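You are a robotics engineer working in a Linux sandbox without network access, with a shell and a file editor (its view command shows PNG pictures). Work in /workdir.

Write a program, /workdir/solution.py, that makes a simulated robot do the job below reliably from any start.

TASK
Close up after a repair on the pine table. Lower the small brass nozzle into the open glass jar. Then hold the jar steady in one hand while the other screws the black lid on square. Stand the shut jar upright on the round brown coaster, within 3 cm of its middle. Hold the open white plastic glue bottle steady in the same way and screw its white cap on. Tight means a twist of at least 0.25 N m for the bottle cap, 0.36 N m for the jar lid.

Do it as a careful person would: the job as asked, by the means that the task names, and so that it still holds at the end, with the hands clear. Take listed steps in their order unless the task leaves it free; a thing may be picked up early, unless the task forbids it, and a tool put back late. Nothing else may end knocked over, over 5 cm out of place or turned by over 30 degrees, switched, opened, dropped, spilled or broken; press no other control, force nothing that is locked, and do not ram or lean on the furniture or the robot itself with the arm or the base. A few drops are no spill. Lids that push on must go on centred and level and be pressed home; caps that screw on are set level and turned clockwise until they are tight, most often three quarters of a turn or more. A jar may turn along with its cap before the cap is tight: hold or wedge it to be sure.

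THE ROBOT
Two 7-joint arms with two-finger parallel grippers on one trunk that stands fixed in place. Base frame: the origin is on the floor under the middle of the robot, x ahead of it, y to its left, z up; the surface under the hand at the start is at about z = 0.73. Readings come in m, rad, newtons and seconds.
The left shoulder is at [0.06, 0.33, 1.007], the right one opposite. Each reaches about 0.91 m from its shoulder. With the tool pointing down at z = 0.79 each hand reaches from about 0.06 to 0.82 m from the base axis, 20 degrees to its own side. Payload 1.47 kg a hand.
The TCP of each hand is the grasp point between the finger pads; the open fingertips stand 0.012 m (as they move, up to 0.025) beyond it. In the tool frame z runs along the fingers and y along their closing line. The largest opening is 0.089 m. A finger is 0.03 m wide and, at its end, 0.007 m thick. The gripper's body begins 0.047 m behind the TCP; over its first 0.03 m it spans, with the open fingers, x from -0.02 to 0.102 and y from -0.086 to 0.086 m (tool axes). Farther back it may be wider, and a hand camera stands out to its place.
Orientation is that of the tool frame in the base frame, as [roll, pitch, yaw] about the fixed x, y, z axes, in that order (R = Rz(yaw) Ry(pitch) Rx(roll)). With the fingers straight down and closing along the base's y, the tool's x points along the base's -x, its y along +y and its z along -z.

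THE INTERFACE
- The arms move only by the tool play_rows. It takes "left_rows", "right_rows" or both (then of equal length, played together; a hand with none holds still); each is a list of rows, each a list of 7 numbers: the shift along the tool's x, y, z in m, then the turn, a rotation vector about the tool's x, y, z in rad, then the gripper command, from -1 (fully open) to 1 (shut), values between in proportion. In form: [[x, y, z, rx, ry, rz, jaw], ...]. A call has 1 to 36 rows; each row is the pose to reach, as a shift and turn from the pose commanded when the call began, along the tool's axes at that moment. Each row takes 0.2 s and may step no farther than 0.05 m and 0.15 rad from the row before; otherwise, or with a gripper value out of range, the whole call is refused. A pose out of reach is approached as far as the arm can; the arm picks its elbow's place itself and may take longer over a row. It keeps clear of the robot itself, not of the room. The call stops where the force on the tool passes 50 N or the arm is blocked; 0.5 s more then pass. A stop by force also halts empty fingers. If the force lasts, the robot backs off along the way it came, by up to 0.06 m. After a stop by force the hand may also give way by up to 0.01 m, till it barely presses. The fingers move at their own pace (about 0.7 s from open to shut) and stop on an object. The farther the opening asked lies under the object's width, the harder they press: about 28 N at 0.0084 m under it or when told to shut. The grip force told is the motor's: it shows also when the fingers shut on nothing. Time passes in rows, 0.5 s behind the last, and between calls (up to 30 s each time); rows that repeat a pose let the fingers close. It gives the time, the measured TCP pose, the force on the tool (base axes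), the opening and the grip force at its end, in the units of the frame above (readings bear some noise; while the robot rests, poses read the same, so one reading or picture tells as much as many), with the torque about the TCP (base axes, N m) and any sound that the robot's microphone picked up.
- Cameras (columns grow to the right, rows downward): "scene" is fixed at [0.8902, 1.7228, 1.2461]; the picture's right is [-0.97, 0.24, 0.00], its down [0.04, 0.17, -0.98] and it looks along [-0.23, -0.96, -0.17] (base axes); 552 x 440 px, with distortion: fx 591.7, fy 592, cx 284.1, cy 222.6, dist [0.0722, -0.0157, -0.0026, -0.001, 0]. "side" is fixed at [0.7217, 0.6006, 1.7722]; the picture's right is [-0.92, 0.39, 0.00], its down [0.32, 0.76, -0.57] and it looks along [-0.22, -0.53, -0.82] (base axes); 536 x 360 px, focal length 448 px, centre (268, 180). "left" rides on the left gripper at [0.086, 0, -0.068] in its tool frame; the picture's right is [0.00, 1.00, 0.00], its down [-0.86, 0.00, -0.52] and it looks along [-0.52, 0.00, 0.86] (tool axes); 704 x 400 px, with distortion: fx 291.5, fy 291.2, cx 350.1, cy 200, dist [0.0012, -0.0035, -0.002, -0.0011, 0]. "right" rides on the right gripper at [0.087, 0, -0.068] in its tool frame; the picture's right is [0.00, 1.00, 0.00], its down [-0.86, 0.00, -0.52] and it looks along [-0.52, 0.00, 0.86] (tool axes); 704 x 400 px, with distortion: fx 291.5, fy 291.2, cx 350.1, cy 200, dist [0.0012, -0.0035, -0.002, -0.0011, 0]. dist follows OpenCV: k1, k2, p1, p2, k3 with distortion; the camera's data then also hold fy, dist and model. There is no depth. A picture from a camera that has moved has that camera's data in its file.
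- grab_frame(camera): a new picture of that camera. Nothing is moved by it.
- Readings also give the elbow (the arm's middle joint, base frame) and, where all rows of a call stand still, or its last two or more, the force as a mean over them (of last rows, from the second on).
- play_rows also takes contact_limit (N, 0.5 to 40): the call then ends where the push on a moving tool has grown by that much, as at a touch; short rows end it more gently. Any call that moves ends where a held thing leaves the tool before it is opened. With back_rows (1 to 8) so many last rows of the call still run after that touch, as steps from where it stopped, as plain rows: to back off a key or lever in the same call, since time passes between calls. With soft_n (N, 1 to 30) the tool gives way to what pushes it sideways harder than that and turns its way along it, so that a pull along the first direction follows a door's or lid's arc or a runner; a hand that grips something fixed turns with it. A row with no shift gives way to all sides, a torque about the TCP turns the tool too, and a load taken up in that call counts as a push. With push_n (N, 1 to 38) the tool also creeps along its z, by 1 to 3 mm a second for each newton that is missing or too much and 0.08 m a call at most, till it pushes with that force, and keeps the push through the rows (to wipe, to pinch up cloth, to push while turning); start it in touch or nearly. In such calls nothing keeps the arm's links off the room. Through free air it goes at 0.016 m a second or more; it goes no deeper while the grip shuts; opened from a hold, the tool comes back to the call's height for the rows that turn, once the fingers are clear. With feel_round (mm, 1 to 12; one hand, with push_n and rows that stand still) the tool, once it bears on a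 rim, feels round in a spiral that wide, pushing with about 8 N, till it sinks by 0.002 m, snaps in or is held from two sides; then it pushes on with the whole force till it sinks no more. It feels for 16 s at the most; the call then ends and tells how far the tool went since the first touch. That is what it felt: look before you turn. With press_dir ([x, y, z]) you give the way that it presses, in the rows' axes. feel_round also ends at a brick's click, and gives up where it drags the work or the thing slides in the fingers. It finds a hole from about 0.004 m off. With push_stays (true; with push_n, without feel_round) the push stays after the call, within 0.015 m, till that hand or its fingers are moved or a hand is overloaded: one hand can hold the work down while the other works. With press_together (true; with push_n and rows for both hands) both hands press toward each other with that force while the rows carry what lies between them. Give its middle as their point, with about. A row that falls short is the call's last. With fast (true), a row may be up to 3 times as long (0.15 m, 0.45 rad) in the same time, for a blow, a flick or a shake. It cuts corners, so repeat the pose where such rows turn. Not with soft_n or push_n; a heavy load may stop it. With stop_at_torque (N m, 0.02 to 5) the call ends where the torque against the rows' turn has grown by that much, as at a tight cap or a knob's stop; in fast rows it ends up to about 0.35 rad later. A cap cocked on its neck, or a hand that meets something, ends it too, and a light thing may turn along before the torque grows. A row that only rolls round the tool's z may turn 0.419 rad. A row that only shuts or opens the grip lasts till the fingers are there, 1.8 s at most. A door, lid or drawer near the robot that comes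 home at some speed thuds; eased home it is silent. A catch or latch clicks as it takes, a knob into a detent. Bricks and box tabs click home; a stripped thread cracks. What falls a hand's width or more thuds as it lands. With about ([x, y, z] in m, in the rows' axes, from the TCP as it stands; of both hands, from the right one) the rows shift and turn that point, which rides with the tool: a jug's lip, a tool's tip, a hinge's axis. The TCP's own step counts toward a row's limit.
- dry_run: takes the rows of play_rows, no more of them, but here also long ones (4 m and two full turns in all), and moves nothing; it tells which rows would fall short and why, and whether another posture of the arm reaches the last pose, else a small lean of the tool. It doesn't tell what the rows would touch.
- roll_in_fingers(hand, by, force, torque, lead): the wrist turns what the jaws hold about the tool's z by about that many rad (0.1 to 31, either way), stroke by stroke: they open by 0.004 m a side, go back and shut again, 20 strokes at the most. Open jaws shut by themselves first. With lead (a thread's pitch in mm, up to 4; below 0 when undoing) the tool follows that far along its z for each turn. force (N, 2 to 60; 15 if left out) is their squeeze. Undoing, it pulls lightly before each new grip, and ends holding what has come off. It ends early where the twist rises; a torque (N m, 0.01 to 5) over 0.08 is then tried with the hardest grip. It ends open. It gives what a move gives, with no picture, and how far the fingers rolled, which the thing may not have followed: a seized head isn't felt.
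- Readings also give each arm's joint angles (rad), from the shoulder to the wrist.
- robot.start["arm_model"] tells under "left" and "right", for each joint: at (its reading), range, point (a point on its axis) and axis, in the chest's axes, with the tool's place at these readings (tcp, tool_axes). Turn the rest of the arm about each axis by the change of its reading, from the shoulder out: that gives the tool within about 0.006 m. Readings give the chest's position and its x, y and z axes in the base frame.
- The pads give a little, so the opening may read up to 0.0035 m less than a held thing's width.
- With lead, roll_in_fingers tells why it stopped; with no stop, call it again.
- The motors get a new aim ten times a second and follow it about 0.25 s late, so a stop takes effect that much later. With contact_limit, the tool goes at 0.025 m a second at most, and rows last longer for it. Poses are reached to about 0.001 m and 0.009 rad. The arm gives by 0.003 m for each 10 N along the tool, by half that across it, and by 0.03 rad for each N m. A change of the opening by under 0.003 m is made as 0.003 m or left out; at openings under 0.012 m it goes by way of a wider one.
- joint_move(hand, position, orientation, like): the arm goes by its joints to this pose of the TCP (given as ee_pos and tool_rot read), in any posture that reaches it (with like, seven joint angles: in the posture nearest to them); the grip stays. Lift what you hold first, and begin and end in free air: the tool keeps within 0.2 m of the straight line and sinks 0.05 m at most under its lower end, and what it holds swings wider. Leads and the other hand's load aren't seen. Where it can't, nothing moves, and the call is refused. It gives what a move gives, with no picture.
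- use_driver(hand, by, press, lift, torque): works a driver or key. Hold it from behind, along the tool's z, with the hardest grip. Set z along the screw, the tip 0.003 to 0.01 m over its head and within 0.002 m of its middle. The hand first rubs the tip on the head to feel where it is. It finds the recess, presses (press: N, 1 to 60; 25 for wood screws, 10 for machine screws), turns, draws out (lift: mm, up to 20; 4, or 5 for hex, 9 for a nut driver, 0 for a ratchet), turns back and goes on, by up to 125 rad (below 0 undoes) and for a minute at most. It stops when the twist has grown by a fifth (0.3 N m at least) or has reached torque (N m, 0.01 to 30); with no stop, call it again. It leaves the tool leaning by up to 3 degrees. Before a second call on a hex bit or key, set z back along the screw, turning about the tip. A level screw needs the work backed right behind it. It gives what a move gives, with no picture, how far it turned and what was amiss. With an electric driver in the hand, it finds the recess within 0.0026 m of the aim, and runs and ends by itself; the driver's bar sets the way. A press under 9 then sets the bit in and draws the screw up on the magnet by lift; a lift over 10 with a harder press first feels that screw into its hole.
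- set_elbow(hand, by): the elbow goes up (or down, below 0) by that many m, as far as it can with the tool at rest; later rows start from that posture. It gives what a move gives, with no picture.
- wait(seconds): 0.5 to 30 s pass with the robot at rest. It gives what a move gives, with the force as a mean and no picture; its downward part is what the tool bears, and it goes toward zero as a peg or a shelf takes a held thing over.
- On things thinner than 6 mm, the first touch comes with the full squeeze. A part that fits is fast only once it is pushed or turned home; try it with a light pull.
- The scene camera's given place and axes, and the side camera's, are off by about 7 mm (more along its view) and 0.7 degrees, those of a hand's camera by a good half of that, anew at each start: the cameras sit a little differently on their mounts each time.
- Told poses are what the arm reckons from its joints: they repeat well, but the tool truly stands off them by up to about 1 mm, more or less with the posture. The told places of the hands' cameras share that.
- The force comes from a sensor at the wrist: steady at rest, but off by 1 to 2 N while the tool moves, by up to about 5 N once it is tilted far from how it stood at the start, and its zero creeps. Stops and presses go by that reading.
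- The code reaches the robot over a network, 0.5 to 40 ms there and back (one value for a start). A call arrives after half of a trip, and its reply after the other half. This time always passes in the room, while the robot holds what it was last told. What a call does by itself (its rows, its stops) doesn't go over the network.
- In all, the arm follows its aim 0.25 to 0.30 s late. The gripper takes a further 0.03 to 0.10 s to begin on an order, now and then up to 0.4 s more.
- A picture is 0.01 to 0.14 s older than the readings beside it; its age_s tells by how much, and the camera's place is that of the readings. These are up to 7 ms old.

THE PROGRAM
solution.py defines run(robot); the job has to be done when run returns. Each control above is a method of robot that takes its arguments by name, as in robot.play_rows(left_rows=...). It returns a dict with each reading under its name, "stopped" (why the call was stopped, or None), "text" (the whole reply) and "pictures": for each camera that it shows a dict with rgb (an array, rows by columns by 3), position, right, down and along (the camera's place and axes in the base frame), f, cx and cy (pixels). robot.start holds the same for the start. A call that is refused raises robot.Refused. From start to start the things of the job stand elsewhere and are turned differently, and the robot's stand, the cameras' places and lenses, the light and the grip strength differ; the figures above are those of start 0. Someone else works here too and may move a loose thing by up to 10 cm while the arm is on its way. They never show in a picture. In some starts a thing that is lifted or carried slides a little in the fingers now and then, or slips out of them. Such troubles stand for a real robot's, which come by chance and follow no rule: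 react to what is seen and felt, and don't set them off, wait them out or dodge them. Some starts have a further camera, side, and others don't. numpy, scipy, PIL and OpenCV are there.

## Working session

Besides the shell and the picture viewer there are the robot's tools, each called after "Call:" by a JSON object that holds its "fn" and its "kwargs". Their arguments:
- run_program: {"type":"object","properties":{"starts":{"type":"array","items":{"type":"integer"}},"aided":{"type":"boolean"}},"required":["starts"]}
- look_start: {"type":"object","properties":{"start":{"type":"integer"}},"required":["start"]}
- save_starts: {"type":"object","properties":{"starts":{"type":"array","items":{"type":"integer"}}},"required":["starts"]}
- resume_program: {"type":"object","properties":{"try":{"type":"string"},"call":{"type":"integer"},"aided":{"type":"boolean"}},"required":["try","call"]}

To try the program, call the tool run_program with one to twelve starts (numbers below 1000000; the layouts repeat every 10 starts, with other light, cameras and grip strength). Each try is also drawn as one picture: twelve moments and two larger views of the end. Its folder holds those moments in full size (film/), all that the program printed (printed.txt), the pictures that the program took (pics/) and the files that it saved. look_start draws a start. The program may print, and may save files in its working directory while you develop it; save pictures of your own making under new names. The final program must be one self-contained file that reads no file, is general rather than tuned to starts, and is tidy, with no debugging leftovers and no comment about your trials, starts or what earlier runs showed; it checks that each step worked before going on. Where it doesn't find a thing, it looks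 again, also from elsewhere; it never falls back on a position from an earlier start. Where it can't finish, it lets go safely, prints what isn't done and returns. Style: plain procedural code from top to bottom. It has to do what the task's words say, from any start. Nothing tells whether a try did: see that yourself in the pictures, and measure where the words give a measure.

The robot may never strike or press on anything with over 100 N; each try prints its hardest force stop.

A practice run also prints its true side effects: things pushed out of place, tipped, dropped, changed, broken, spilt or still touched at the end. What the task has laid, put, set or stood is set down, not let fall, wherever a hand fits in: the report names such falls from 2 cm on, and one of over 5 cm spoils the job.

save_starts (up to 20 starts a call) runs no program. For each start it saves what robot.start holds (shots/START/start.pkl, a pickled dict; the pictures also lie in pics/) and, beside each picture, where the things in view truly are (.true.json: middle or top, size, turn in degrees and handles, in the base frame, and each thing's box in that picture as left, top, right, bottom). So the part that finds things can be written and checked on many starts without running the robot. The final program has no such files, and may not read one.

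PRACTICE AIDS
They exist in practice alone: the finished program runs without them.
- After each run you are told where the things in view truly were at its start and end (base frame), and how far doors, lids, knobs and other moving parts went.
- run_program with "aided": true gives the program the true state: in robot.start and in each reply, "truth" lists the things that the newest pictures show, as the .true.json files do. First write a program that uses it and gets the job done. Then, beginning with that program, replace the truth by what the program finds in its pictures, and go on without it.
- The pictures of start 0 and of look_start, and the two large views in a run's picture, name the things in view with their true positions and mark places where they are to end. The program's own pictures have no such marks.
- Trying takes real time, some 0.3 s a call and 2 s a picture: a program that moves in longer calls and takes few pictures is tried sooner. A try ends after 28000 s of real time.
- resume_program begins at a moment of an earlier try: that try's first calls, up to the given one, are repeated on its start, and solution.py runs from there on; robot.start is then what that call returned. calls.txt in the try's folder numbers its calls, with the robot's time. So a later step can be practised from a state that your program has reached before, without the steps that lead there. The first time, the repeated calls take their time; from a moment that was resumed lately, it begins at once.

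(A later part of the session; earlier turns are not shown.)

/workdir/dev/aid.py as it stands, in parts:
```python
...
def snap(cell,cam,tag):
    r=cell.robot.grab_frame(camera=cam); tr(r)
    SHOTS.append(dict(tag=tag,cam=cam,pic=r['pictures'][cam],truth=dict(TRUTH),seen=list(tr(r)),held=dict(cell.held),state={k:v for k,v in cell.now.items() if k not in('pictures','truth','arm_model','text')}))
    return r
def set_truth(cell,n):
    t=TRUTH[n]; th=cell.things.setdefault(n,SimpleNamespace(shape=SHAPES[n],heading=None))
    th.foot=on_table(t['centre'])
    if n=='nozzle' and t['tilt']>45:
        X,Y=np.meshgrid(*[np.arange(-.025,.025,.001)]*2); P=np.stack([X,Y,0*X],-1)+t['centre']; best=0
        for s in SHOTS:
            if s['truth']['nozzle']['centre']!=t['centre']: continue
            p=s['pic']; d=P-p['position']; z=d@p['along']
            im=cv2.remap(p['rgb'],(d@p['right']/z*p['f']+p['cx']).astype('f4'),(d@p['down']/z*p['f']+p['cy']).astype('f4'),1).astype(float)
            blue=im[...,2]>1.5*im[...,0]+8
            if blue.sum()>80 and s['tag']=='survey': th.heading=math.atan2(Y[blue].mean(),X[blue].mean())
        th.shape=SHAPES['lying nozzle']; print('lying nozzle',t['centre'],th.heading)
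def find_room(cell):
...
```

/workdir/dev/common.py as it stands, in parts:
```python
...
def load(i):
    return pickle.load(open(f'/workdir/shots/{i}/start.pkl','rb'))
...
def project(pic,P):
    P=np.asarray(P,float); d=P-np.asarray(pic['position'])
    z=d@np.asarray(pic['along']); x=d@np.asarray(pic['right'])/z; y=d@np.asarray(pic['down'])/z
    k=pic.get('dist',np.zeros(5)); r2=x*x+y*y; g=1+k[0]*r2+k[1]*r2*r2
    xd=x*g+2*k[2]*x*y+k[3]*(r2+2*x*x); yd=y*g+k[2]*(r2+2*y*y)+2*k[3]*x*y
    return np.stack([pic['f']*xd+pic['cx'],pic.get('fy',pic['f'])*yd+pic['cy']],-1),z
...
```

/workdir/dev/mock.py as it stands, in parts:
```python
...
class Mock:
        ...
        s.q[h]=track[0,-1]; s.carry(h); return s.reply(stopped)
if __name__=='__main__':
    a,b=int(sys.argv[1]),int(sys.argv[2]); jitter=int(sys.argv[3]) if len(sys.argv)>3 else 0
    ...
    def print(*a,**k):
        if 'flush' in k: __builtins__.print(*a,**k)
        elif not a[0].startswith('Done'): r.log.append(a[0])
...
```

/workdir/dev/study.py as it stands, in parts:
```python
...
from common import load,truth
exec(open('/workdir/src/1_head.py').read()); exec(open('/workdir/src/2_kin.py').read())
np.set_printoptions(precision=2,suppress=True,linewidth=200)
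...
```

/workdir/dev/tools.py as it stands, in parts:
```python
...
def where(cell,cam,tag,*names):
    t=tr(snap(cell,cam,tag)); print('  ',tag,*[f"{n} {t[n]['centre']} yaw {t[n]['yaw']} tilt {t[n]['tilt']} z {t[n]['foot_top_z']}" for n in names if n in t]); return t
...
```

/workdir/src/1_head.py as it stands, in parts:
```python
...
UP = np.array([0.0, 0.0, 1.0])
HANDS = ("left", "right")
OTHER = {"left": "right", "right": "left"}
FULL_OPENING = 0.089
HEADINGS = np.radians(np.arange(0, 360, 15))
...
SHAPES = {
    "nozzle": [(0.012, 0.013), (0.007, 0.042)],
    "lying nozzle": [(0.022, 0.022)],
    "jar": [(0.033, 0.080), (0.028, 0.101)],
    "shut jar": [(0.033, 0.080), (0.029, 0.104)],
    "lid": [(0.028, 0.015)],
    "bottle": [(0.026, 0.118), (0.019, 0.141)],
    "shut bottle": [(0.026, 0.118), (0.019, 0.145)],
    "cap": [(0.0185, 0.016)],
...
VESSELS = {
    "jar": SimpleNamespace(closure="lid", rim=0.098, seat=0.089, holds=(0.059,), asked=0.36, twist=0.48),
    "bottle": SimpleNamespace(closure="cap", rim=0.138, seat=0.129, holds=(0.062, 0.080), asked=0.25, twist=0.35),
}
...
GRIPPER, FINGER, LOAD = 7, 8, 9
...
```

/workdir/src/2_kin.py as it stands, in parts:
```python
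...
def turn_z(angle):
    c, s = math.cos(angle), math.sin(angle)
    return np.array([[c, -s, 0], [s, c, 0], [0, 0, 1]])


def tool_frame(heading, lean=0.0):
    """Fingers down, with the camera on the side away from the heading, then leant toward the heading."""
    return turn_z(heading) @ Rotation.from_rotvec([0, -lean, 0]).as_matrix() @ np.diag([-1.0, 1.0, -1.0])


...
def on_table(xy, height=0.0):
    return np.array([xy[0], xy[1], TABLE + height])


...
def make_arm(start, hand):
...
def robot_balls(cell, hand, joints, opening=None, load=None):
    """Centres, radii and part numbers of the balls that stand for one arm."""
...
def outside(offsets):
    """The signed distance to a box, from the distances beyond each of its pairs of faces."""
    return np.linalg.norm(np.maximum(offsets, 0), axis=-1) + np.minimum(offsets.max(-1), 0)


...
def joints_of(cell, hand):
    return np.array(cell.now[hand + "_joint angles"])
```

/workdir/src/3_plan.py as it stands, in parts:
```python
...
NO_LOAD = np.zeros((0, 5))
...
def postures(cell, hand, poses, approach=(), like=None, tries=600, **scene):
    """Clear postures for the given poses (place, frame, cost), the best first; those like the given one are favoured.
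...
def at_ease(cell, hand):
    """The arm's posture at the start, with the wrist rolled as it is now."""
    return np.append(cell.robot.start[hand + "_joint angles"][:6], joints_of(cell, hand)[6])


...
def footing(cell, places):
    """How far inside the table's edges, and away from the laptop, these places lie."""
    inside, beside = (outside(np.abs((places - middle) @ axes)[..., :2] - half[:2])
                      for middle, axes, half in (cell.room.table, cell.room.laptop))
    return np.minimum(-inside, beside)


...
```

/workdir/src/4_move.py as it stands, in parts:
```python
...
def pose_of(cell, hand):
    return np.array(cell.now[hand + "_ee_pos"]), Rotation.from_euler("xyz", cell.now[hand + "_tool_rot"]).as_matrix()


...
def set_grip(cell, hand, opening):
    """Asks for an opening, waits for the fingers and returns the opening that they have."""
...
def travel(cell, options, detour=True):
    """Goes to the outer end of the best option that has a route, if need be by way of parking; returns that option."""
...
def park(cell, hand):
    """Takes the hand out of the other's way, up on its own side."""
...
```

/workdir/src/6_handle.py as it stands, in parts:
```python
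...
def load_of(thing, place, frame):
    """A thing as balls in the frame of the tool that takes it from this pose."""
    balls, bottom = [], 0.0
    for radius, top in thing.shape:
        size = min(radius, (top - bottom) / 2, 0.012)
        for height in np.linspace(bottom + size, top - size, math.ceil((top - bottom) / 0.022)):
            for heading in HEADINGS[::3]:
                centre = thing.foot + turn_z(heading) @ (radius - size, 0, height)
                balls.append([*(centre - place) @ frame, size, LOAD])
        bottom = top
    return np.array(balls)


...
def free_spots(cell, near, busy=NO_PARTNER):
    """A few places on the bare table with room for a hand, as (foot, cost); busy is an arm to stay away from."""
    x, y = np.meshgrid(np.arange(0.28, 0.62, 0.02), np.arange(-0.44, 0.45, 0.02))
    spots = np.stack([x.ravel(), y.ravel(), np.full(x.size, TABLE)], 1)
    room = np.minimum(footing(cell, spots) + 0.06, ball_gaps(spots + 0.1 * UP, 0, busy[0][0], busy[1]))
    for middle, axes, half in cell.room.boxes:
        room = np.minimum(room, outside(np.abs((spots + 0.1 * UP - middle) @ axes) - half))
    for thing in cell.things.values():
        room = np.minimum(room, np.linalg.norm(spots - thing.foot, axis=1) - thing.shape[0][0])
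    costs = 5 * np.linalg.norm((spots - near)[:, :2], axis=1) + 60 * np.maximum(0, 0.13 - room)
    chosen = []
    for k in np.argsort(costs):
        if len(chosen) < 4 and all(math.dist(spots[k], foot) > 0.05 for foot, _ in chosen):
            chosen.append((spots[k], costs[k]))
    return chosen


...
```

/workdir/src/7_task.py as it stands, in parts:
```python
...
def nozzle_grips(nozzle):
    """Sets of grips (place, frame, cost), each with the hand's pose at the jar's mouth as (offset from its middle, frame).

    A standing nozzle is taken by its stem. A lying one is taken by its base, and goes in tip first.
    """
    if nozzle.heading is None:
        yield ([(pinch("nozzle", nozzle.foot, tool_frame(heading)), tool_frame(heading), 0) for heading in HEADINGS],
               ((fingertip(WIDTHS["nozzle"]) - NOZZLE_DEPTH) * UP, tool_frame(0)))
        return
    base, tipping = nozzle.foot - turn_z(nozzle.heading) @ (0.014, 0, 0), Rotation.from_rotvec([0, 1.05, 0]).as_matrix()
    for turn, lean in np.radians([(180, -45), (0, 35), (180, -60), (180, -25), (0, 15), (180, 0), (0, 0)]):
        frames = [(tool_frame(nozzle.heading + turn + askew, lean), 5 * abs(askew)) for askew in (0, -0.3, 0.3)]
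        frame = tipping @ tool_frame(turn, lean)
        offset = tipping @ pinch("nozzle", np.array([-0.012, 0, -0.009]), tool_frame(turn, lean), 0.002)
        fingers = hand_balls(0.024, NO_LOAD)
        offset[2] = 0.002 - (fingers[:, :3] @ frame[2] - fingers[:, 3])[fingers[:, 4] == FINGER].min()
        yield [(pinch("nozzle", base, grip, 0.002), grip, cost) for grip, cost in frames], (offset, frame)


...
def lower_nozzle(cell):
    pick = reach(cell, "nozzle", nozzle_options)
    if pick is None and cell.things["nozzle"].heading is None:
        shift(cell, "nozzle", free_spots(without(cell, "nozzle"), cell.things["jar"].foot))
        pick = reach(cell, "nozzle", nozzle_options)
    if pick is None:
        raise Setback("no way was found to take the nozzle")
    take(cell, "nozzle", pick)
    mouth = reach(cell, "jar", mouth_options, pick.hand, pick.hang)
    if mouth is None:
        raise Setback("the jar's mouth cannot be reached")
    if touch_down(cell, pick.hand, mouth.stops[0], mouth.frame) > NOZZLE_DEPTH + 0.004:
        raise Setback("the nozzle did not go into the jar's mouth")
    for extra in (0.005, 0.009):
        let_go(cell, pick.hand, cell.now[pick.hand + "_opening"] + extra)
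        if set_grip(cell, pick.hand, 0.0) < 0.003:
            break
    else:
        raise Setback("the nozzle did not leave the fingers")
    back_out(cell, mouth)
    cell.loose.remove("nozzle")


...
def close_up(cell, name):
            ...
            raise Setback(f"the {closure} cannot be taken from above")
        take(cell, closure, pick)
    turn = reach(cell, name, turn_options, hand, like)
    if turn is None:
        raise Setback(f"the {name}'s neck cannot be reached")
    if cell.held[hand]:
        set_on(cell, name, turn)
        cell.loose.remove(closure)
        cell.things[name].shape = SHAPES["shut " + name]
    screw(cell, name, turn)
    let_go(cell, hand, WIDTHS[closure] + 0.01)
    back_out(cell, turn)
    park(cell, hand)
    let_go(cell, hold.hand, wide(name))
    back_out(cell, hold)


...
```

View /workdir/dev/a.png

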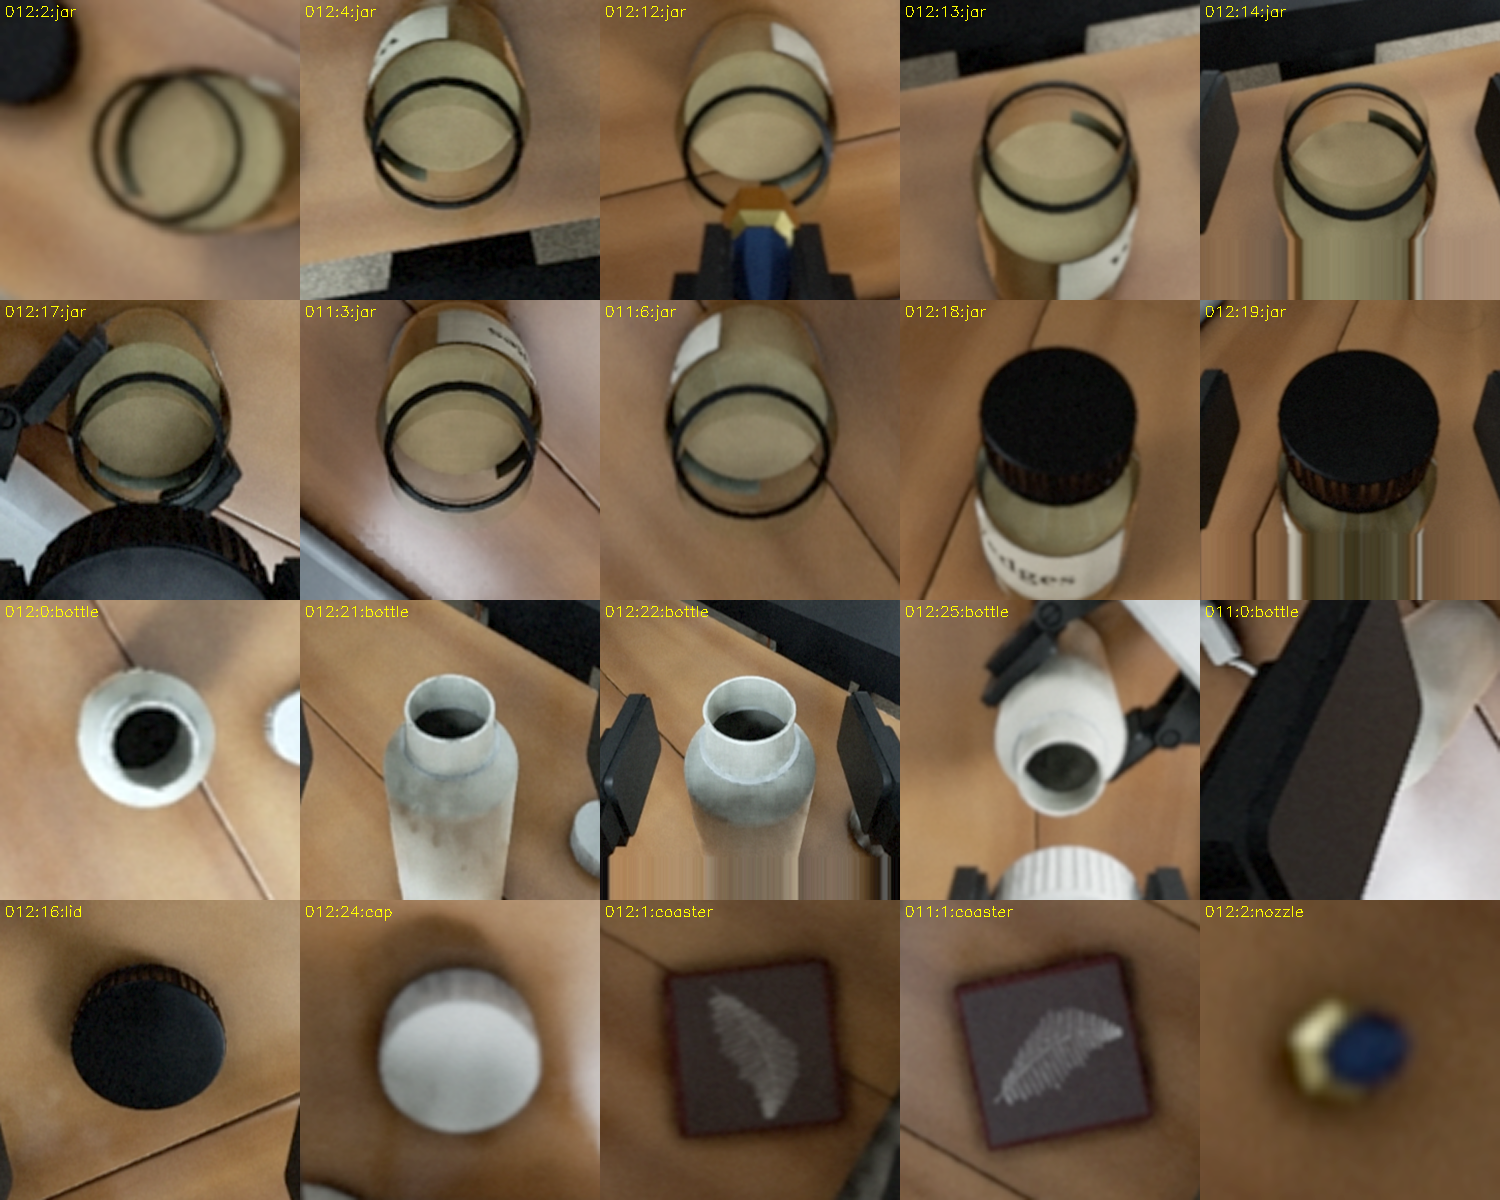

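```bash
cd /workdir; cat > src/5_see.py <<'E'


# ---------------------------------------------------------------- finding things in pictures

RED, BLUE, WOOD, NAVY, BRASS = range(5)
SURE = 0.42


def rings(*profile):
    """Points on upright circles, each given as (radius, height)."""
    return np.array([turn_z(heading) @ (radius, 0, height) for radius, height in profile for heading in HEADINGS])


def corners(half):
    return np.array([(x, y, z) for x in (-1, 1) for y in (-1, 1) for z in (-1, 1)]) * half


def laid_down(points):
    """Points of the standing nozzle as they are when it lies with its tip along x."""
    return Rotation.from_rotvec([0, 1.76, 0]).apply(points - 0.021 * UP) + 0.009 * UP


def edge(points, colour, contrast, count=32, side=0, line=False):
    """The outline of a convex part, with this much more of a colour inside than outside.

    A side of 1 or -1 keeps only its far or near half; a line differs from both its sides.
    """
    return SimpleNamespace(points=points, colour=colour, contrast=contrast, count=count, side=side, line=line)


STEM, HEXAGON = rings((0.0078, 0.015), (0.0078, 0.032), (0.003, 0.042)), rings((0.0105, 0), (0.0105, 0.012))
BOTTLE_BODY = rings((0.026, 0.003), (0.026, 0.108), (0.018, 0.120))
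COASTER_SLAB = corners((0.05, 0.05, 0.004)) + 0.004 * UP
TABLE_HALF, LAPTOP_HALF = np.array([0.365, 0.45, 0]), np.array([0.128, 0.183, 0.008])
EDGES = {
    "jar": [edge(rings((0.0255, 0.083)), RED, -0.4, 40, line=True)],
    "shut jar": [edge(rings((0.028, 0.087), (0.028, 0.102)), RED, -0.6)],
    "lid": [edge(rings((0.028, 0), (0.028, 0.015)), RED, -0.8)],
    "bottle": [edge(BOTTLE_BODY, BLUE, 0.3), edge(rings((0.016, 0.138)), BLUE, 0.3, 24, 1),
               edge(rings((0.015, 0.138)), BLUE, -0.5, 24, -1)],
    "shut bottle": [edge(BOTTLE_BODY, BLUE, 0.3), edge(rings((0.0185, 0.142)), BLUE, 0.3, 24, 1)],
    "cap": [edge(rings((0.0185, 0), (0.0185, 0.016)), BLUE, 0.5)],
    "nozzle": [edge(STEM, NAVY, 0.2, 20), edge(HEXAGON, BRASS, 0.05, 8)],
    "lying nozzle": [edge(laid_down(STEM), NAVY, 0.2, 20), edge(laid_down(HEXAGON), BRASS, 0.05, 8)],
    "coaster": [edge(COASTER_SLAB, WOOD, -0.25), edge(COASTER_SLAB, RED, -0.2, 12)],
    "table": [edge(corners(TABLE_HALF), WOOD, 0.3, 160)],
    "laptop": [edge(corners(LAPTOP_HALF) + 0.008 * UP, WOOD, -0.4, 80)],
}
# The turns that are tried first for things that are not round.
TURNS = {"lying nozzle": HEADINGS[::2], "coaster": HEADINGS[:6], "table": np.arange(-5, 6) * 0.04, "laptop": np.arange(-5, 6) * 0.08}


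def pixels(view, points):
    """Columns, rows and depths of points in a view."""
    x, y, depth = np.moveaxis((points - view.place) @ view.axes.T, -1, 0)
    scale = 1 / np.maximum(depth, 0.005)
    return view.focal[0] * x * scale + view.middle[0], view.focal[1] * y * scale + view.middle[1], depth


def blank(view, hidden, points):
    """Marks the convex outline of these points as hidden."""
    columns, rows, depths = pixels(view, points)
    if (depths > 0.01).sum() > 2:
        flat = np.stack([columns, rows], 1)[depths > 0.01]
        cv2.fillConvexPoly(hidden, cv2.convexHull(flat.round().astype(np.int32)), np.nan)


def make_view(cell, camera, picture):
    """A picture free of distortion, as colour planes that are blank where the robot is seen."""
    focal, middle = (picture["f"], picture.get("fy", picture["f"])), (picture["cx"], picture["cy"])
    lens = np.array([[focal[0], 0, middle[0]], [0, focal[1], middle[1]], [0, 0, 1]])
    rgb = cv2.undistort(picture["rgb"].astype(np.float32) + 6, lens, np.array(picture.get("dist", np.zeros(5)), float))
    red, green, blue = np.moveaxis(np.log(np.where(rgb < 5.5, np.nan, rgb)), -1, 0)
    view = SimpleNamespace(camera=camera, focal=focal, middle=middle, told=(
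        np.array(picture["position"]), np.array([picture[axis] for axis in ("right", "down", "along")])))
    aim(view, cell.eyes[camera].error if camera in HANDS else np.zeros(6))
    hidden = np.zeros_like(red)
    for hand in HANDS:
        (centres,), radii, parts = robot_balls(cell, hand, joints_of(cell, hand))
        here, tool = pose_of(cell, hand)
        groups = parts + 10 * ((parts == FINGER) & ((centres - here) @ tool[:, 1] > 0))
        for group in set(groups) - ({5, 6, GRIPPER} if hand == camera else set()):
            balls = centres[groups == group, None] + radii[groups == group, None, None] * rings((1.15, 0)) @ view.axes
            blank(view, hidden, balls.reshape(-1, 3))
    view.planes = np.array([red, blue, red - blue, np.maximum(blue - red - 0.25, 0),
                            np.maximum(np.minimum(green - red + 0.22, green - blue - 0.15), 0)]) + hidden
    return view


def aim(view, error):
    """Sets a view's place and axes from the told ones and from how the camera sits on its mount."""
    place, axes = view.told
    view.place, view.axes = place + error[:3] @ axes, Rotation.from_rotvec(error[3:]).as_matrix() @ axes


def take_view(cell, camera):
    return make_view(cell, camera, cell.robot.grab_frame(camera=camera)["pictures"][camera])


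def uncluttered(cell, view, name):
    """The view with the laptop's screen and all other known things blanked."""
    hidden = np.zeros_like(view.planes[0])
    middle, axes, half = cell.room.screen
    blank(view, hidden, middle + corners(half) @ axes.T)
    for other, thing in cell.things.items():
        if other not in (name, "coaster"):
            blank(view, hidden, thing.foot + rings(*[(radius + 0.002, height) for radius, top in SHAPES[thing.kind]
                                                     for height in (0, top)]))
    return SimpleNamespace(**{**vars(view), "planes": view.planes + hidden})


def outline(part, turn, sight):
    """Evenly spaced points on a part's outline as seen along a line of sight, and their outward directions."""
    points, across = part.points @ turn_z(turn).T, np.cross(sight + (1e-6, 0, 0), UP)
    flat = np.array([across, np.cross(across, sight)])
    flat /= np.linalg.norm(flat, axis=1, keepdims=True)
    hull = cv2.convexHull((1000 * points @ flat.T).astype(np.float32), returnPoints=False)[:, 0]
    loop = points[np.append(hull, hull[0])]
    runs = np.diff(loop, axis=0) @ flat.T
    lengths = np.linalg.norm(runs, axis=1)
    marks = np.interp((np.arange(part.count) + 0.5) / part.count, np.append(0, np.cumsum(lengths)) / lengths.sum(),
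                      np.arange(len(loop)))
    k = marks.astype(int)
    normals = runs[k, ::-1] * (1, -1) / lengths[k, None]
    keep = part.side * normals[:, 1] >= 0
    return (loop[k] + (marks - k)[:, None] * (loop[k + 1] - loop[k]))[keep], normals[keep] @ flat


def agreement(view, kind, turn, feet, gap):
    """For places close together: how well the view shows a thing's edges there, and what share of them is in sight."""
    middle, total, seen, count = feet.mean(0), np.zeros(len(feet)), np.zeros(len(feet)), 0
    for part in EDGES[kind]:
        sight = middle + part.points.mean(0) - view.place
        points, normals = outline(part, turn, sight)
        reach = max(gap, 0.0035 * part.line, (1.2 + part.line) * np.linalg.norm(sight) / view.focal[0])
        probes = np.concatenate([points + way * reach * normals for way in (-1, 1, 0)[:2 + part.line]])
        x, y, depth = (np.add.outer(a, b, dtype=np.float32) for a, b in zip(view.axes @ (feet - view.place).T, view.axes @ probes.T))
        depth = np.maximum(depth, 0.005)
        values = cv2.remap(view.planes[part.colour], x / depth * view.focal[0] + view.middle[0],
                           y / depth * view.focal[1] + view.middle[1], cv2.INTER_LINEAR, borderValue=np.nan)
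        inner, outer, *line = np.split(values / part.contrast, 2 + part.line, axis=1)
        fits = np.tanh(line[0] - np.maximum(inner, outer) if line else inner - outer)
        total, seen, count = total + np.nansum(fits, 1), seen + np.isfinite(fits).sum(1), count + len(points)
    return total / count, seen / count


def best_place(views, kind, centre, reach, step, turns, gap, slack=0, allowed=None):
    """The place on a grid, and the turn, that suit all views best; each view may be off by the slack, in steps."""
    ticks = np.arange(-round(reach / step), round(reach / step) + 1) * step
    feet = centre + np.stack(np.meshgrid(ticks, ticks, [0]), -1)[:, :, 0]
    usable = np.ones(feet.shape[:2], bool) if allowed is None else allowed(feet)
    bands = [slice(band[0], band[-1] + 1) for band in np.array_split(np.arange(len(ticks)), math.ceil(reach / 0.05))]
    tiles = [(a, b) for a in bands for b in bands if usable[a, b].any()]
    sums = np.zeros((len(turns), 2, *usable.shape))
    for view in views:
        columns, rows, depths = pixels(view, feet)
        near = (depths > 0) & (np.abs(columns / view.middle[0] - 1) < 1.3) & (np.abs(rows / view.middle[1] - 1) < 1.6)
        for k, turn in enumerate(turns):
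            maps = np.zeros_like(sums[k])
            for a, b in (tile for tile in tiles if near[tile].any()):
                maps[:, a, b] = np.reshape(agreement(view, kind, turn, feet[a, b].reshape(-1, 3), gap), maps[:, a, b].shape)
            sums[k] += cv2.dilate(maps[0], np.ones((2 * slack + 1,) * 2)), maps[1]
    scores = np.where(usable, sums[:, 0] / (sums[:, 1] + 0.2), -1)
    k, a, b = np.unravel_index(np.argmax(scores), scores.shape)
    return SimpleNamespace(kind=kind, foot=feet[a, b], turn=turns[k], score=scores[k, a, b], share=sums[k, 1, a, b])


def sharpen(views, found, step):
    """Narrows down a place that was found on a grid with this step."""
    spread = np.diff(TURNS[found.kind][:2])[0] * np.linspace(-1, 1, 5) if found.kind in TURNS else np.zeros(1)
    for shrink in (3, 10):
        finer = best_place(views, found.kind, found.foot, 7 * step / shrink, step / shrink, found.turn + 2 * spread / shrink,
                           1.5 * step / shrink + 0.001)
        found.foot, found.turn = finer.foot, finer.turn
    return found
E
cat > dev/v0.py <<'E'
import sys,time,glob,pickle; sys.path.insert(0,'/workdir/dev')
from common import load,truth
for f in sorted(glob.glob('/workdir/src/[1-8]*.py')): exec(compile(open(f).read(),f,'exec'))
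np.set_printoptions(precision=4,suppress=True,linewidth=200)
LAP={0:(.705,-.037),1:(.655,-.037),2:(.655,-.037),3:(.605,-.087),4:(.655,-.037),5:(.605,-.037),6:(.655,-.037),7:(.705,-.037),8:(.655,-.037),9:(.705,-.087)}
S0=load(0)
def fake(now):
    return SimpleNamespace(now=now,arms={h:make_arm(S0,h) for h in HANDS},loads=dict.fromkeys(HANDS,NO_LOAD),eyes={h:SimpleNamespace(error=np.zeros(6)) for h in HANDS},things={})
def shots(run):
    f=glob.glob(f'/workdir/runs/{run}_*/shots.pkl')[0]; return pickle.load(open(f,'rb')),int(f.split('start')[1].split('/')[0])
def draw(im,view,found,col=(0,255,0)):
    for part in EDGES[found.kind]:
        p,n=outline(part,found.turn,found.foot+part.points.mean(0)-view.place)
        for u,v,d in zip(*pixels(view,found.foot+p)):
            if d>0.01: cv2.circle(im,(int(round(u)),int(round(v))),1,col,-1)
def picture_of(view,pic):
    im=pic['rgb'][:,:,::-1].copy(); m=np.isnan(view.planes[0]); im[m]=im[m]//2+(60,0,60); c=np.zeros((400,704,3),'u1'); h,w=im.shape[:2]; c[:min(h,400),:min(w,704)]=im[:400,:704]; return c
def sheet(t,n,sc=1):
    t=list(t)
    while len(t)%n: t.append(t[0]*0)
    im=np.vstack([np.hstack(t[k:k+n]) for k in range(0,len(t),n)]); cv2.imwrite('/workdir/dev/a.png',cv2.resize(im,None,fx=sc,fy=sc,interpolation=cv2.INTER_AREA))
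E
cat > dev/v1.py <<'E'
exec(open('/workdir/dev/v0.py').read())
t=[]
for i in range(20):
    s=load(i); cell=fake(s); t0=time.process_time()
    views=[make_view(cell,c,p) for c,p in s['pictures'].items() if c!='scene']; out=[]
    for kind,c in (('table',(.6,0)),('laptop',(.65,0))):
        f=best_place(views,kind,on_table(c),0.2,0.012,TURNS[kind],0.015); sharpen(views,f,0.012); out.append(f)
    l=np.array(LAP[i%10])
    print(i,len(views),'table',out[0].foot[:2]-l-(-.055,.02),round(out[0].turn,3),round(out[0].score,2),'laptop',out[1].foot[:2]-l,round(out[1].turn,3),round(out[1].score,2),round(time.process_time()-t0,1))
    if i in (0,3,9):
        for v in views:
            if v.camera in HANDS:
                im=picture_of(v,s['pictures'][v.camera]); [draw(im,v,f) for f in out]; t.append(im)
sheet(t,2)
E
OMP_NUM_THREADS=1 python dev/v1.py
```

```text
0 3 table [-0.0008 -0.0014] -0.004 0.56 laptop [-0.001  -0.0046] 0.019 0.59 1.0
1 3 table [-0.0064  0.0018] 0.021 0.44 laptop [0.0018 0.0022] 0.019 0.64 0.9
2 3 table [-0.0088  0.0058] 0.008 0.49 laptop [0.0002 0.0022] 0.019 0.63 1.0
3 3 table [-0.0008  0.0054] 0.004 0.59 laptop [0.001  0.0018] 0.019 0.66 0.9
4 3 table [-0.0744  0.007 ] 0.008 0.46 laptop [0.003  0.0022] 0.0 0.59 1.0
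5 3 table [-0.0052  0.0094] 0.019 0.5 laptop [0.0022 0.0038] 0.016 0.59 1.0
6 3 table [-0.0092  0.0098] 0.008 0.5 laptop [-0.0018  0.0022] 0.011 0.61 1.0
7 3 table [0.004  0.0022] 0.008 0.57 laptop [-0.0002  0.001 ] 0.008 0.62 0.9
8 3 table [ 0.0084 -0.003 ] -0.009 0.46 laptop [0.0018 0.0034] 0.027 0.62 0.9
9 3 table [ 0.012  -0.0018] 0.009 0.54 laptop [ 0.0022 -0.0006] 0.008 0.68 0.9
10 3 table [ 0.006  -0.0066] 0.004 0.52 laptop [ 0.001 -0.003] 0.019 0.65 0.9
11 3 table [ 0.0108 -0.0078] 0.008 0.44 laptop [ 0.0014 -0.0042] 0.019 0.61 0.9
12 3 table [-0.0024  0.0022] -0.004 0.55 laptop [0.003 0.001] 0.016 0.68 1.0
13 3 table [-0.0044  0.0042] 0.005 0.62 laptop [0.0002 0.0018] 0.019 0.77 0.9
14 3 table [ 0.0096 -0.0066] 0.0 0.48 laptop [0.0014 0.0018] 0.019 0.66 1.0
15 3 table [-0.0216 -0.0026] -0.021 0.55 laptop [-0.0018 -0.0042] 0.016 0.76 1.0
16 3 table [-0.0088 -0.003 ] 0.0 0.58 laptop [-0.003  -0.0042] 0.019 0.58 1.0
17 3 table [ 0.002  -0.0054] -0.005 0.39 laptop [ 0.0026 -0.0042] 0.019 0.62 1.0
18 3 table [0.0152 0.0034] -0.005 0.52 laptop [0.0098 0.0022] 0.008 0.64 1.0
19 3 table [ 0.0052 -0.009 ] -0.005 0.58 laptop [ 0.0042 -0.0034] 0.011 0.7 1.1
```

View /workdir/dev/a.png

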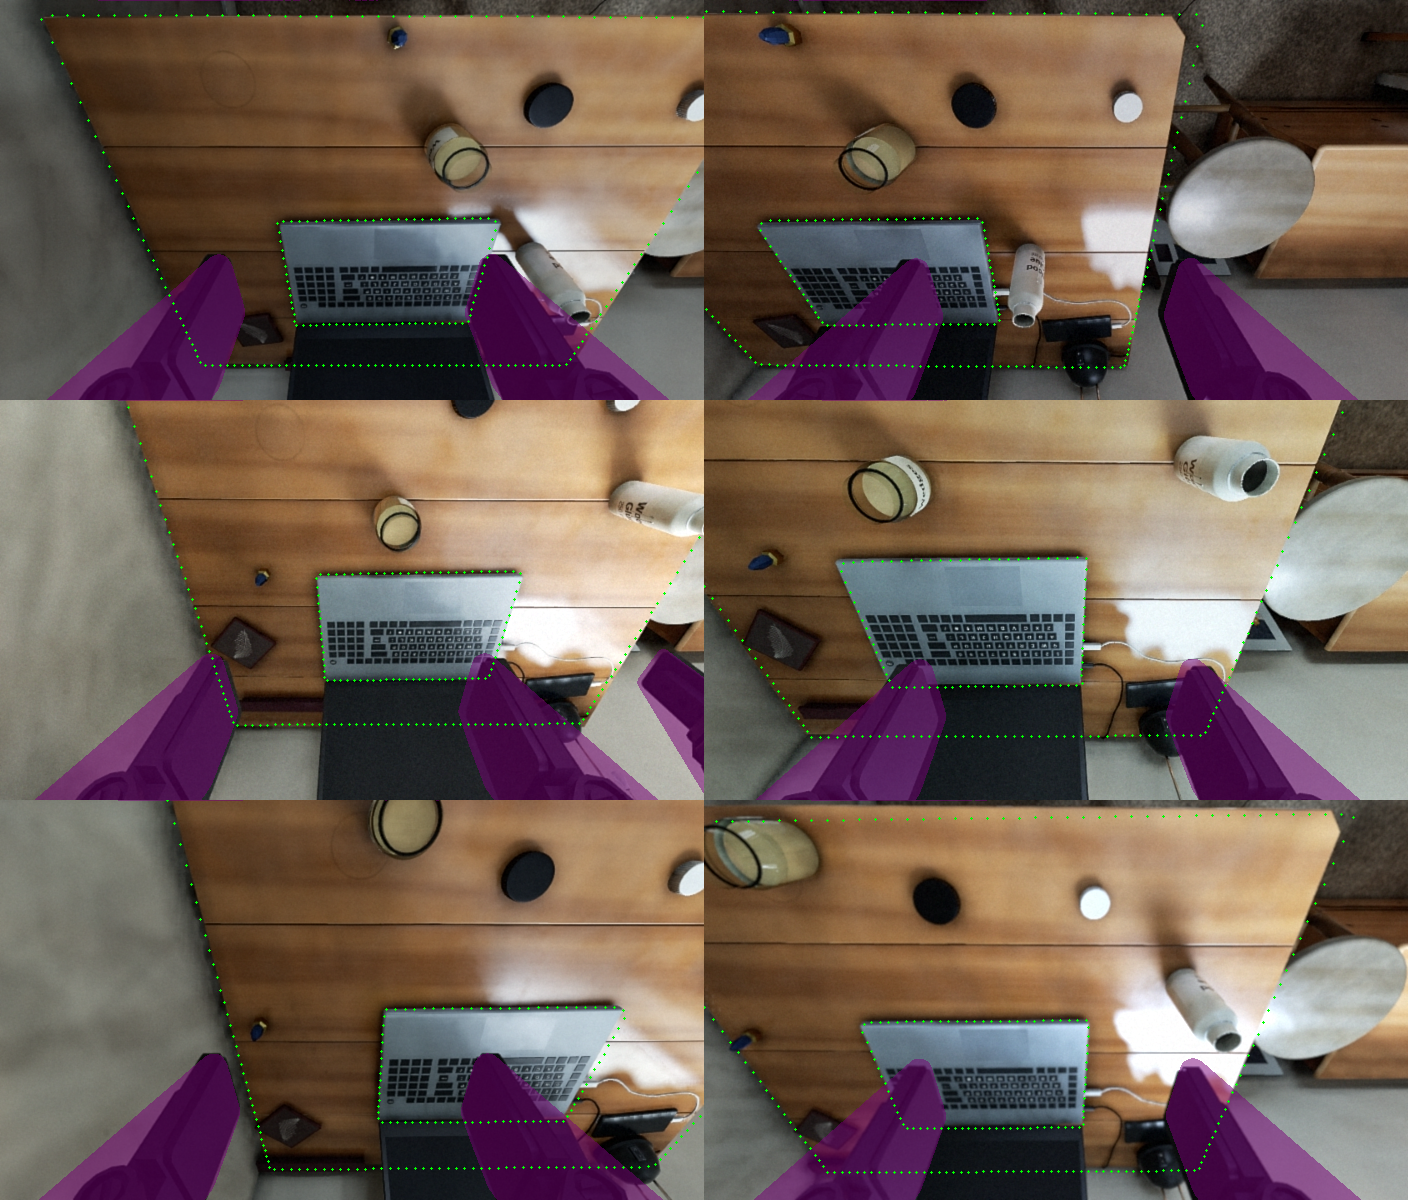

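```bash
cd /workdir; python - <<'E'
def sub(f,a,b,n=1):
    s=open(f).read(); assert s.count(a)>=1,(f,a); open(f,'w').write(s.replace(a,b) if n==0 else s.replace(a,b,n))
sub('src/5_see.py','radii[groups == group, None, None] * rings((1.15, 0)) @ view.axes','(radii[groups == group, None, None] + 0.003) * rings((1, 0)) @ view.axes')
sub('src/2_kin.py','for radius, top in thing.shape:','for radius, top in SHAPES[thing.kind]:')
sub('src/6_handle.py','for radius, top in thing.shape:','for radius, top in SHAPES[thing.kind]:')
sub('src/6_handle.py','thing.shape[0][0]','SHAPES[thing.kind][0][0]')
sub('src/7_task.py','if nozzle.heading is None:','if nozzle.kind == "nozzle":')
sub('src/7_task.py','cell.things["nozzle"].heading is None','cell.things["nozzle"].kind == "nozzle"')
sub('src/7_task.py','nozzle.heading','nozzle.turn',0)
sub('src/7_task.py','cell.things[name].shape = SHAPES["shut " + name]','cell.things[name].kind = "shut " + name')
E
cat >> src/5_see.py <<'E'


def find(cell, views, name, centre, reach):
    """The thing as the views show it on the table within reach of a centre, or None."""
    views = [uncluttered(cell, view, name) for view in views]
    kind = "shut " + name if name in VESSELS and VESSELS[name].closure not in cell.loose else name
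    step, slack = {"jar": 0.003, "coaster": 0.007}.get(kind, 0.004), int(len(views) > 1)
    found = best_place(views, kind, centre, reach, step, TURNS.get(kind, [0]), step, slack, lambda feet: footing(cell, feet) > 0)
    if name == "nozzle" and found.score > 0.1:
        found = max((best_place(views, kind, found.foot, 0.027, 0.003, TURNS.get(kind, [0]), 0.003, slack)
                     for kind in ("nozzle", "lying nozzle")), key=lambda found: found.score)
    return sharpen(views, found, step) if found.score > SURE else None
E
cat > src/5_talk.py <<'E'


# ---------------------------------------------------------------- looking

# Places from the table's middle to look down on, with the hand and the heading that suit them.
SURVEY = [("left", (-0.17, 0.2), 0), ("right", (0.12, -0.27), 180), ("right", (-0.17, -0.2), 0),
          ("left", (0.02, 0.28), 180), ("right", (-0.12, -0.05), 90), ("left", (-0.2, 0.05), -90),
          ("right", (-0.05, -0.3), -90), ("left", (-0.22, 0.3), 90)]


def find_room(cell, views):
    """Finds the table and the laptop, and from them all that the arms keep away from."""
    fits = [sharpen(views, best_place(views, kind, on_table((0.6, 0)), 0.24, 0.012, TURNS[kind], 0.015), 0.012)
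            for kind in ("table", "laptop")]
    (table, edges), (laptop, sides) = ((fit.foot, turn_z(fit.turn)) for fit in fits)
    room = SimpleNamespace(table=(table, edges, TABLE_HALF), laptop=(laptop, sides, LAPTOP_HALF + (0.002, 0.002, 0.011)),
                           screen=(laptop + sides @ (0.157, 0, 0.135), sides @ Rotation.from_rotvec([0, 0.23, 0]).as_matrix(),
                                   np.array([0.008, 0.185, 0.135])))
    wall = (table + edges @ (0, -0.964, 0), edges, np.array([2, 0.5, 2]))
    back = (table + edges @ (0.8, 0, 0), edges, np.array([0.5, 2, 2]))
    lamp = (table + edges @ (0.405, 0.43, 0), edges, np.array([0.2, 0.25, 0.45]))
    platform = (np.array([-0.04, 0, 0.64]), np.eye(3), np.array([0.2, 0.45, 0.1]))
    mast = (np.array([-0.06, 0, 1.2]), np.eye(3), np.array([0.12, 0.09, 0.6]))
    room.boxes, cell.room = [room.laptop, room.screen, wall, back, lamp, platform, mast], room
    return min(fit.score for fit in fits)


def make_eye(cell, hand):
    picture, (here, tool) = cell.now["pictures"][hand], pose_of(cell, hand)
    return SimpleNamespace(place=(picture["position"] - here) @ tool, view=picture["along"] @ tool, error=np.zeros(6))


def view_from(cell, hand, spot, distance, heading, lean):
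    """Takes the hand's camera to this far from a spot, as nearly at the heading and the lean as may be, for a view."""
    eye = cell.eyes[hand]
    frames = [(tool_frame(heading + turn, lean + tilt), 2.5 * abs(turn) + 4 * tilt)
              for turn in HEADINGS[::2] - math.pi for tilt in (0, 0.27, 0.54) if lean + tilt < 0.3]
    poses = [(spot - frame @ (eye.place + distance * eye.view), frame, cost) for frame, cost in frames]
    options = postures(cell, hand, poses, like=at_ease(cell, hand), tries=300)
    if not options or options[0].cost > 4:
        park(cell, OTHER[hand])
        options = postures(cell, hand, poses, like=at_ease(cell, hand), tries=300)
    travel(cell, options)
    return take_view(cell, hand)


def survey(cell):
    """Looks over the table and finds all loose things anew, from further places where some are missing."""
    views = []
    for hand, spot, heading in SURVEY:
        middle, axes, _ = cell.room.table
        if cell.grips[hand] < FULL_OPENING:
            set_grip(cell, hand, FULL_OPENING)
        views.append(view_from(cell, hand, middle + axes[:, :2] @ spot, 0.42, math.radians(heading), -0.54))
        if len(views) >= 3:
            if not cell.calibrated:
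                find_room(cell, cell.first_views + views)
            cell.things = {}
            for name in cell.loose:
                found = find(cell, views, name, middle, 0.45)
                cell.things.update({name: found} if found else {})
            if len(cell.things) == len(cell.loose):
                break
    return views


def calibrate(cell, views):
    """Finds how the hands' cameras sit on their mounts, as what makes all views agree on where the things are."""
    sightings = [(view, k, found.foot + EDGES[found.kind][-1].points.mean(0)[2] * UP)
                 for view in views for k, (name, thing) in enumerate(cell.things.items())
                 for found in [find(cell, [view], name, thing.foot, 0.016)]
                 if found and found.share > 0.75 and found.kind == thing.kind and name != "coaster"]
    rays = [view.axes @ (point - view.place) for view, _, point in sightings]

    def misfits(unknowns):
        errors, places = dict(zip(HANDS, unknowns[:12].reshape(2, 6))), unknowns[12:].reshape(-1, 2)
        for view in views:
            aim(view, errors[view.camera])
        misses = [(view.axes @ (np.append(places[k], point[2]) - view.place), ray) for (view, k, point), ray in zip(sightings, rays)]
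        return np.concatenate([unknowns[:12] / np.tile(np.repeat([0.003, 0.005], 3), 2)]
                              + [(seen[:2] / seen[2] - ray[:2] / ray[2]) / 0.003 for seen, ray in misses])

    guess = np.concatenate([np.zeros(12)] + [thing.foot[:2] for thing in cell.things.values()])
    fit = least_squares(misfits, guess, loss="soft_l1", x_scale=0.001)
    for hand, error in zip(HANDS, fit.x[:12].reshape(2, 6)):
        cell.eyes[hand].error = error
    for thing, place in zip(cell.things.values(), fit.x[12:].reshape(-1, 2)):
        thing.foot = np.append(place, thing.foot[2])
    return sightings, misfits(fit.x)
E
cat > dev/v2.py <<'E'
exec(open('/workdir/dev/v0.py').read())
ORDER=['bottle','jar','lid','coaster','cap','nozzle']
def true_room(cell,i):
    s=load(i%20); c=fake(s); find_room(c,[make_view(c,k,p) for k,p in s['pictures'].items() if k!='scene']); cell.room=c.room
def view_of(cell,s):
    cell.now=s['state']; return make_view(cell,s['cam'],s['pic'])
if __name__=='__main__':
  for run in sys.argv[1:]:
    sh,i=shots(run); cell=fake(None); true_room(cell,i); cell.loose=list(ORDER)
    views=[view_of(cell,s) for s in sh[:9]]; T=sh[0]['truth']; t0=time.process_time()
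    print('room',find_room(cell,views[:3]),cell.room.table[0][:2]-LAP[i%10]-(-.055,.02),cell.room.laptop[0][:2]-LAP[i%10])
    for n in ORDER:
        t1=time.process_time(); f=find(cell,views[:3],n,cell.room.table[0],0.45)
        if f: cell.things[n]=f
        print(run,n,f and (f.kind,(f.foot[:2]-T[n]['centre'][:2])*1000,round(f.score,2),round(f.share,2)),round(time.process_time()-t1,1))
    t0=time.process_time(); sg,res=calibrate(cell,views); print('calib',round(time.process_time()-t0,1),{h:cell.eyes[h].error*1000 for h in HANDS})
    names=list(cell.things)
    for (v,k,p),r in zip(sg,res[12:].reshape(-1,2)): print('  ',[id(x) for x in views].index(id(v)),names[k],(r*3).round(1),end=';')
    print(); print({n:((t.foot[:2]-T[n]['centre'][:2])*1000).round(1) for n,t in cell.things.items()})
E
OMP_NUM_THREADS=1 python dev/v2.py 012 011 010; ls runs/*/shots.pkl
```

```text
room 0.6749069045261783 [ 0.0032 -0.0026] [ 0.0038 -0.003 ]
012 bottle ('bottle', array([ 2.    , -0.4667]), np.float64(0.46), np.float64(1.36)) 0.6
012 jar ('jar', array([ 4.8, -7.2]), np.float64(0.56), np.float64(1.65)) 0.7
012 lid ('lid', array([ 3.7333, -5.5333]), np.float64(0.91), np.float64(2.31)) 0.3
012 coaster ('coaster', array([ 0.2333, -2.3333]), np.float64(0.7), np.float64(1.75)) 1.5
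012 cap ('cap', array([ 0.1333, -3.8   ]), np.float64(0.81), np.float64(2.0)) 0.3
012 nozzle ('nozzle', array([ 2.8   , -4.6667]), np.float64(0.46), np.float64(2.0)) 0.4
calib 0.6 {'left': array([  0.5619,   4.3962,  -3.9541,  -0.8296,  -0.0417, -11.0243]), 'right': array([-3.0794, -0.214 , -9.3086,  3.5694,  0.6624,  2.8756])}
   0 bottle [0. 0.];   0 lid [ 0.7 -1.8];   0 cap [2.2 0.3];   2 jar [-1.3  0.3];   2 lid [-2.  -1.3];   2 cap [2.  1.3];   2 nozzle [-1.2 -0.1];   3 jar [-2.2  0.6];   3 lid [-0.9 -0. ];   4 jar [ 1.7 -3. ];   4 lid [ 0.4 -0.5];   4 cap [-1.  -0.7];   5 jar [-0.3  6.4];   5 lid [0.3 1. ];   6 jar [0.  1.4];   6 lid [ 1.  -0.4];   7 jar [-5.7 -0.5];   8 jar [ 2.9 -1. ];   8 lid [ 2.  -0.4];   8 nozzle [-1.   1.1];
{'bottle': array([0.8, 2.9]), 'jar': array([-0.4, -0. ]), 'lid': array([-0.6,  0.2]), 'coaster': array([ -10.6, -110.6]), 'cap': array([-0.4,  2.6]), 'nozzle': array([ 2.2, -3.8])}
room 0.6084263981252476 [ 0.0016 -0.0042] [0.001  0.0022]
011 bottle ('bottle', array([ 58.9333, -61.3333]), np.float64(0.42), np.float64(0.84)) 0.5
011 jar ('jar', array([-2.4,  3.2]), np.float64(0.52), np.float64(2.6)) 0.7
011 lid ('lid', array([  65.4667, -151.6667]), np.float64(1.53), np.float64(0.03)) 0.3
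011 coaster ('coaster', array([-4.9333, -7.3667]), np.float64(0.8), np.float64(1.45)) 1.6
011 cap ('cap', array([ 321.2   , -151.9333]), np.float64(0.94), np.float64(0.03)) 0.3
011 nozzle ('nozzle', array([1.2, 0.8]), np.float64(0.65), np.float64(1.0)) 0.4
calib 0.5 {'left': array([-0.0016, -0.603 , -0.0442, -0.4748, -0.0267,  0.3764]), 'right': array([-0.1699, -0.5074, -0.0944, -0.5929,  0.2148, -0.0793])}
   2 nozzle [-0.1 -0.2];   4 nozzle [-0.  -0.2];   8 jar [-0. -0.];
{'bottle': array([ 61. , -66.4]), 'jar': array([0.4, 1.3]), 'lid': array([  65.5, -151.7]), 'coaster': array([-4.9, -7.4]), 'cap': array([ 321.2, -151.9]), 'nozzle': array([0.3, 1. ])}
room 0.6069735108519629 [ 0.0016 -0.0018] [0.001  0.0006]
010 bottle None 0.6
010 jar ('jar', array([-1.7,  3.6]), np.float64(0.52), np.float64(2.6)) 0.7
010 lid ('lid', array([  66. , -150.2]), np.float64(1.56), np.float64(0.0)) 0.3
010 coaster ('coaster', array([ 1.3667, -1.7   ]), np.float64(0.81), np.float64(1.45)) 1.5
010 cap ('cap', array([-1.6,  0.6]), np.float64(0.78), np.float64(1.0)) 0.3
010 nozzle ('nozzle', array([1.2   , 1.4667]), np.float64(0.66), np.float64(1.0)) 0.4
calib 0.5 {'left': array([-1.6129, -0.1213, -3.0341,  0.0034,  4.1271,  1.5038]), 'right': array([-0.2887, -3.5415,  1.3294, -5.3815,  0.0234, -0.8316])}
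   0 cap [ 0.3 -0.6];   2 jar [-0.  0.];   2 nozzle [-0.  0.];   4 cap [-0.7  0.5];   8 cap [-0.1 -1.1];
{'jar': array([-3.3,  4.9]), 'lid': array([  27.3, -113. ]), 'coaster': array([-29.2, -19. ]), 'cap': array([ 0.3, -0.7]), 'nozzle': array([-3.8,  4.2])}
runs/002_start0/shots.pkl
runs/003_start0/shots.pkl
runs/004_start0/shots.pkl
runs/005_start0/shots.pkl
runs/006_start0/shots.pkl
runs/007_start0/shots.pkl
runs/008_start0/shots.pkl
runs/009_start0/shots.pkl
runs/010_start1/shots.pkl
runs/011_start1/shots.pkl
runs/012_start2/shots.pkl
```

```bash
cd /workdir; python - <<'E'
def sub(f,a,b,n=1):
    s=open(f).read(); assert s.count(a)>=1,(f,a); open(f,'w').write(s.replace(a,b) if n==0 else s.replace(a,b,n))
sub('src/5_see.py','sums[k] += cv2.dilate(maps[0], np.ones((2 * slack + 1,) * 2)), maps[1]','sums[k] += [cv2.dilate(plane, np.ones((2 * slack + 1,) * 2)) for plane in maps]')
sub('src/5_talk.py','np.concatenate([unknowns[:12] / np.tile(np.repeat([0.003, 0.005], 3), 2)]','np.concatenate([unknowns[:12] / np.tile(np.repeat([0.003, 0.005], 3), 2), (unknowns - guess)[12:] / 0.05]')
sub('dev/v2.py','res[12:].reshape','res[12+2*len(names):].reshape')
E
cat > dev/v3.py <<'E'
# zoomed overlays of single-view fits: run:idx:name ...
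exec(open('/workdir/dev/v2.py').read().split("if __name__")[0])
t=[]; cache={}
for spec in sys.argv[2:]:
    run,i,kind=spec.split(':'); kind=kind.replace('_',' '); name=kind.split()[-1]
    if run not in cache:
        sh,k=shots(run); cell=fake(None); true_room(cell,k); cache[run]=sh,cell
    sh,cell=cache[run]; s=sh[int(i)]; v=view_of(cell,s); c=on_table(s['truth'][name]['centre'])
    f=sharpen([v],best_place([v],kind,c,0.016,0.003,TURNS.get(kind,[0]),0.003),0.003)
    top=f.foot+EDGES[kind][-1].points.mean(0); u,w,z=pixels(v,top); h=291/z*{'coaster':.09,'nozzle':.035,'cap':.035}.get(name,.05); sc=150/h
    lens=np.array([[v.focal[0],0,v.middle[0]],[0,v.focal[1],v.middle[1]],[0,0,1]]); rgb=cv2.undistort(s['pic']['rgb'],lens,np.array(s['pic']['dist'],float))[:,:,::-1].copy()
    m=np.isnan(v.planes[0]); rgb[m]=rgb[m]//2+(40,0,40)
    im=cv2.warpAffine(rgb,np.array([[sc,0,150-sc*u],[0,sc,150-sc*w]]),(300,300),flags=cv2.INTER_CUBIC); im=((im/255.)**.75*255).astype('u1')
    for part in EDGES[kind]:
        p,n=outline(part,f.turn,f.foot+part.points.mean(0)-v.place)
        for a,b,d in zip(*pixels(v,f.foot+p)): cv2.circle(im,(int(round(150+sc*(a-u))),int(round(150+sc*(b-w)))),1,(0,255,0),-1)
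    cv2.putText(im,f'{spec} {f.score:.2f} {f.share:.2f}',(4,14),0,.45,(0,255,255),1); t.append(im)
sheet(t,int(sys.argv[1]))
E
OMP_NUM_THREADS=1 python dev/v3.py 5 012:2:jar 012:4:jar 012:5:jar 012:7:jar 012:14:jar 012:17:jar 011:3:jar 011:6:jar 012:18:shut_jar 012:19:shut_jar 012:0:bottle 012:21:bottle 012:22:bottle 012:25:bottle 012:10:nozzle 012:16:lid 012:24:cap 012:1:coaster 011:19:lying_nozzle 011:13:lying_nozzle
```

```text
(no output)
```

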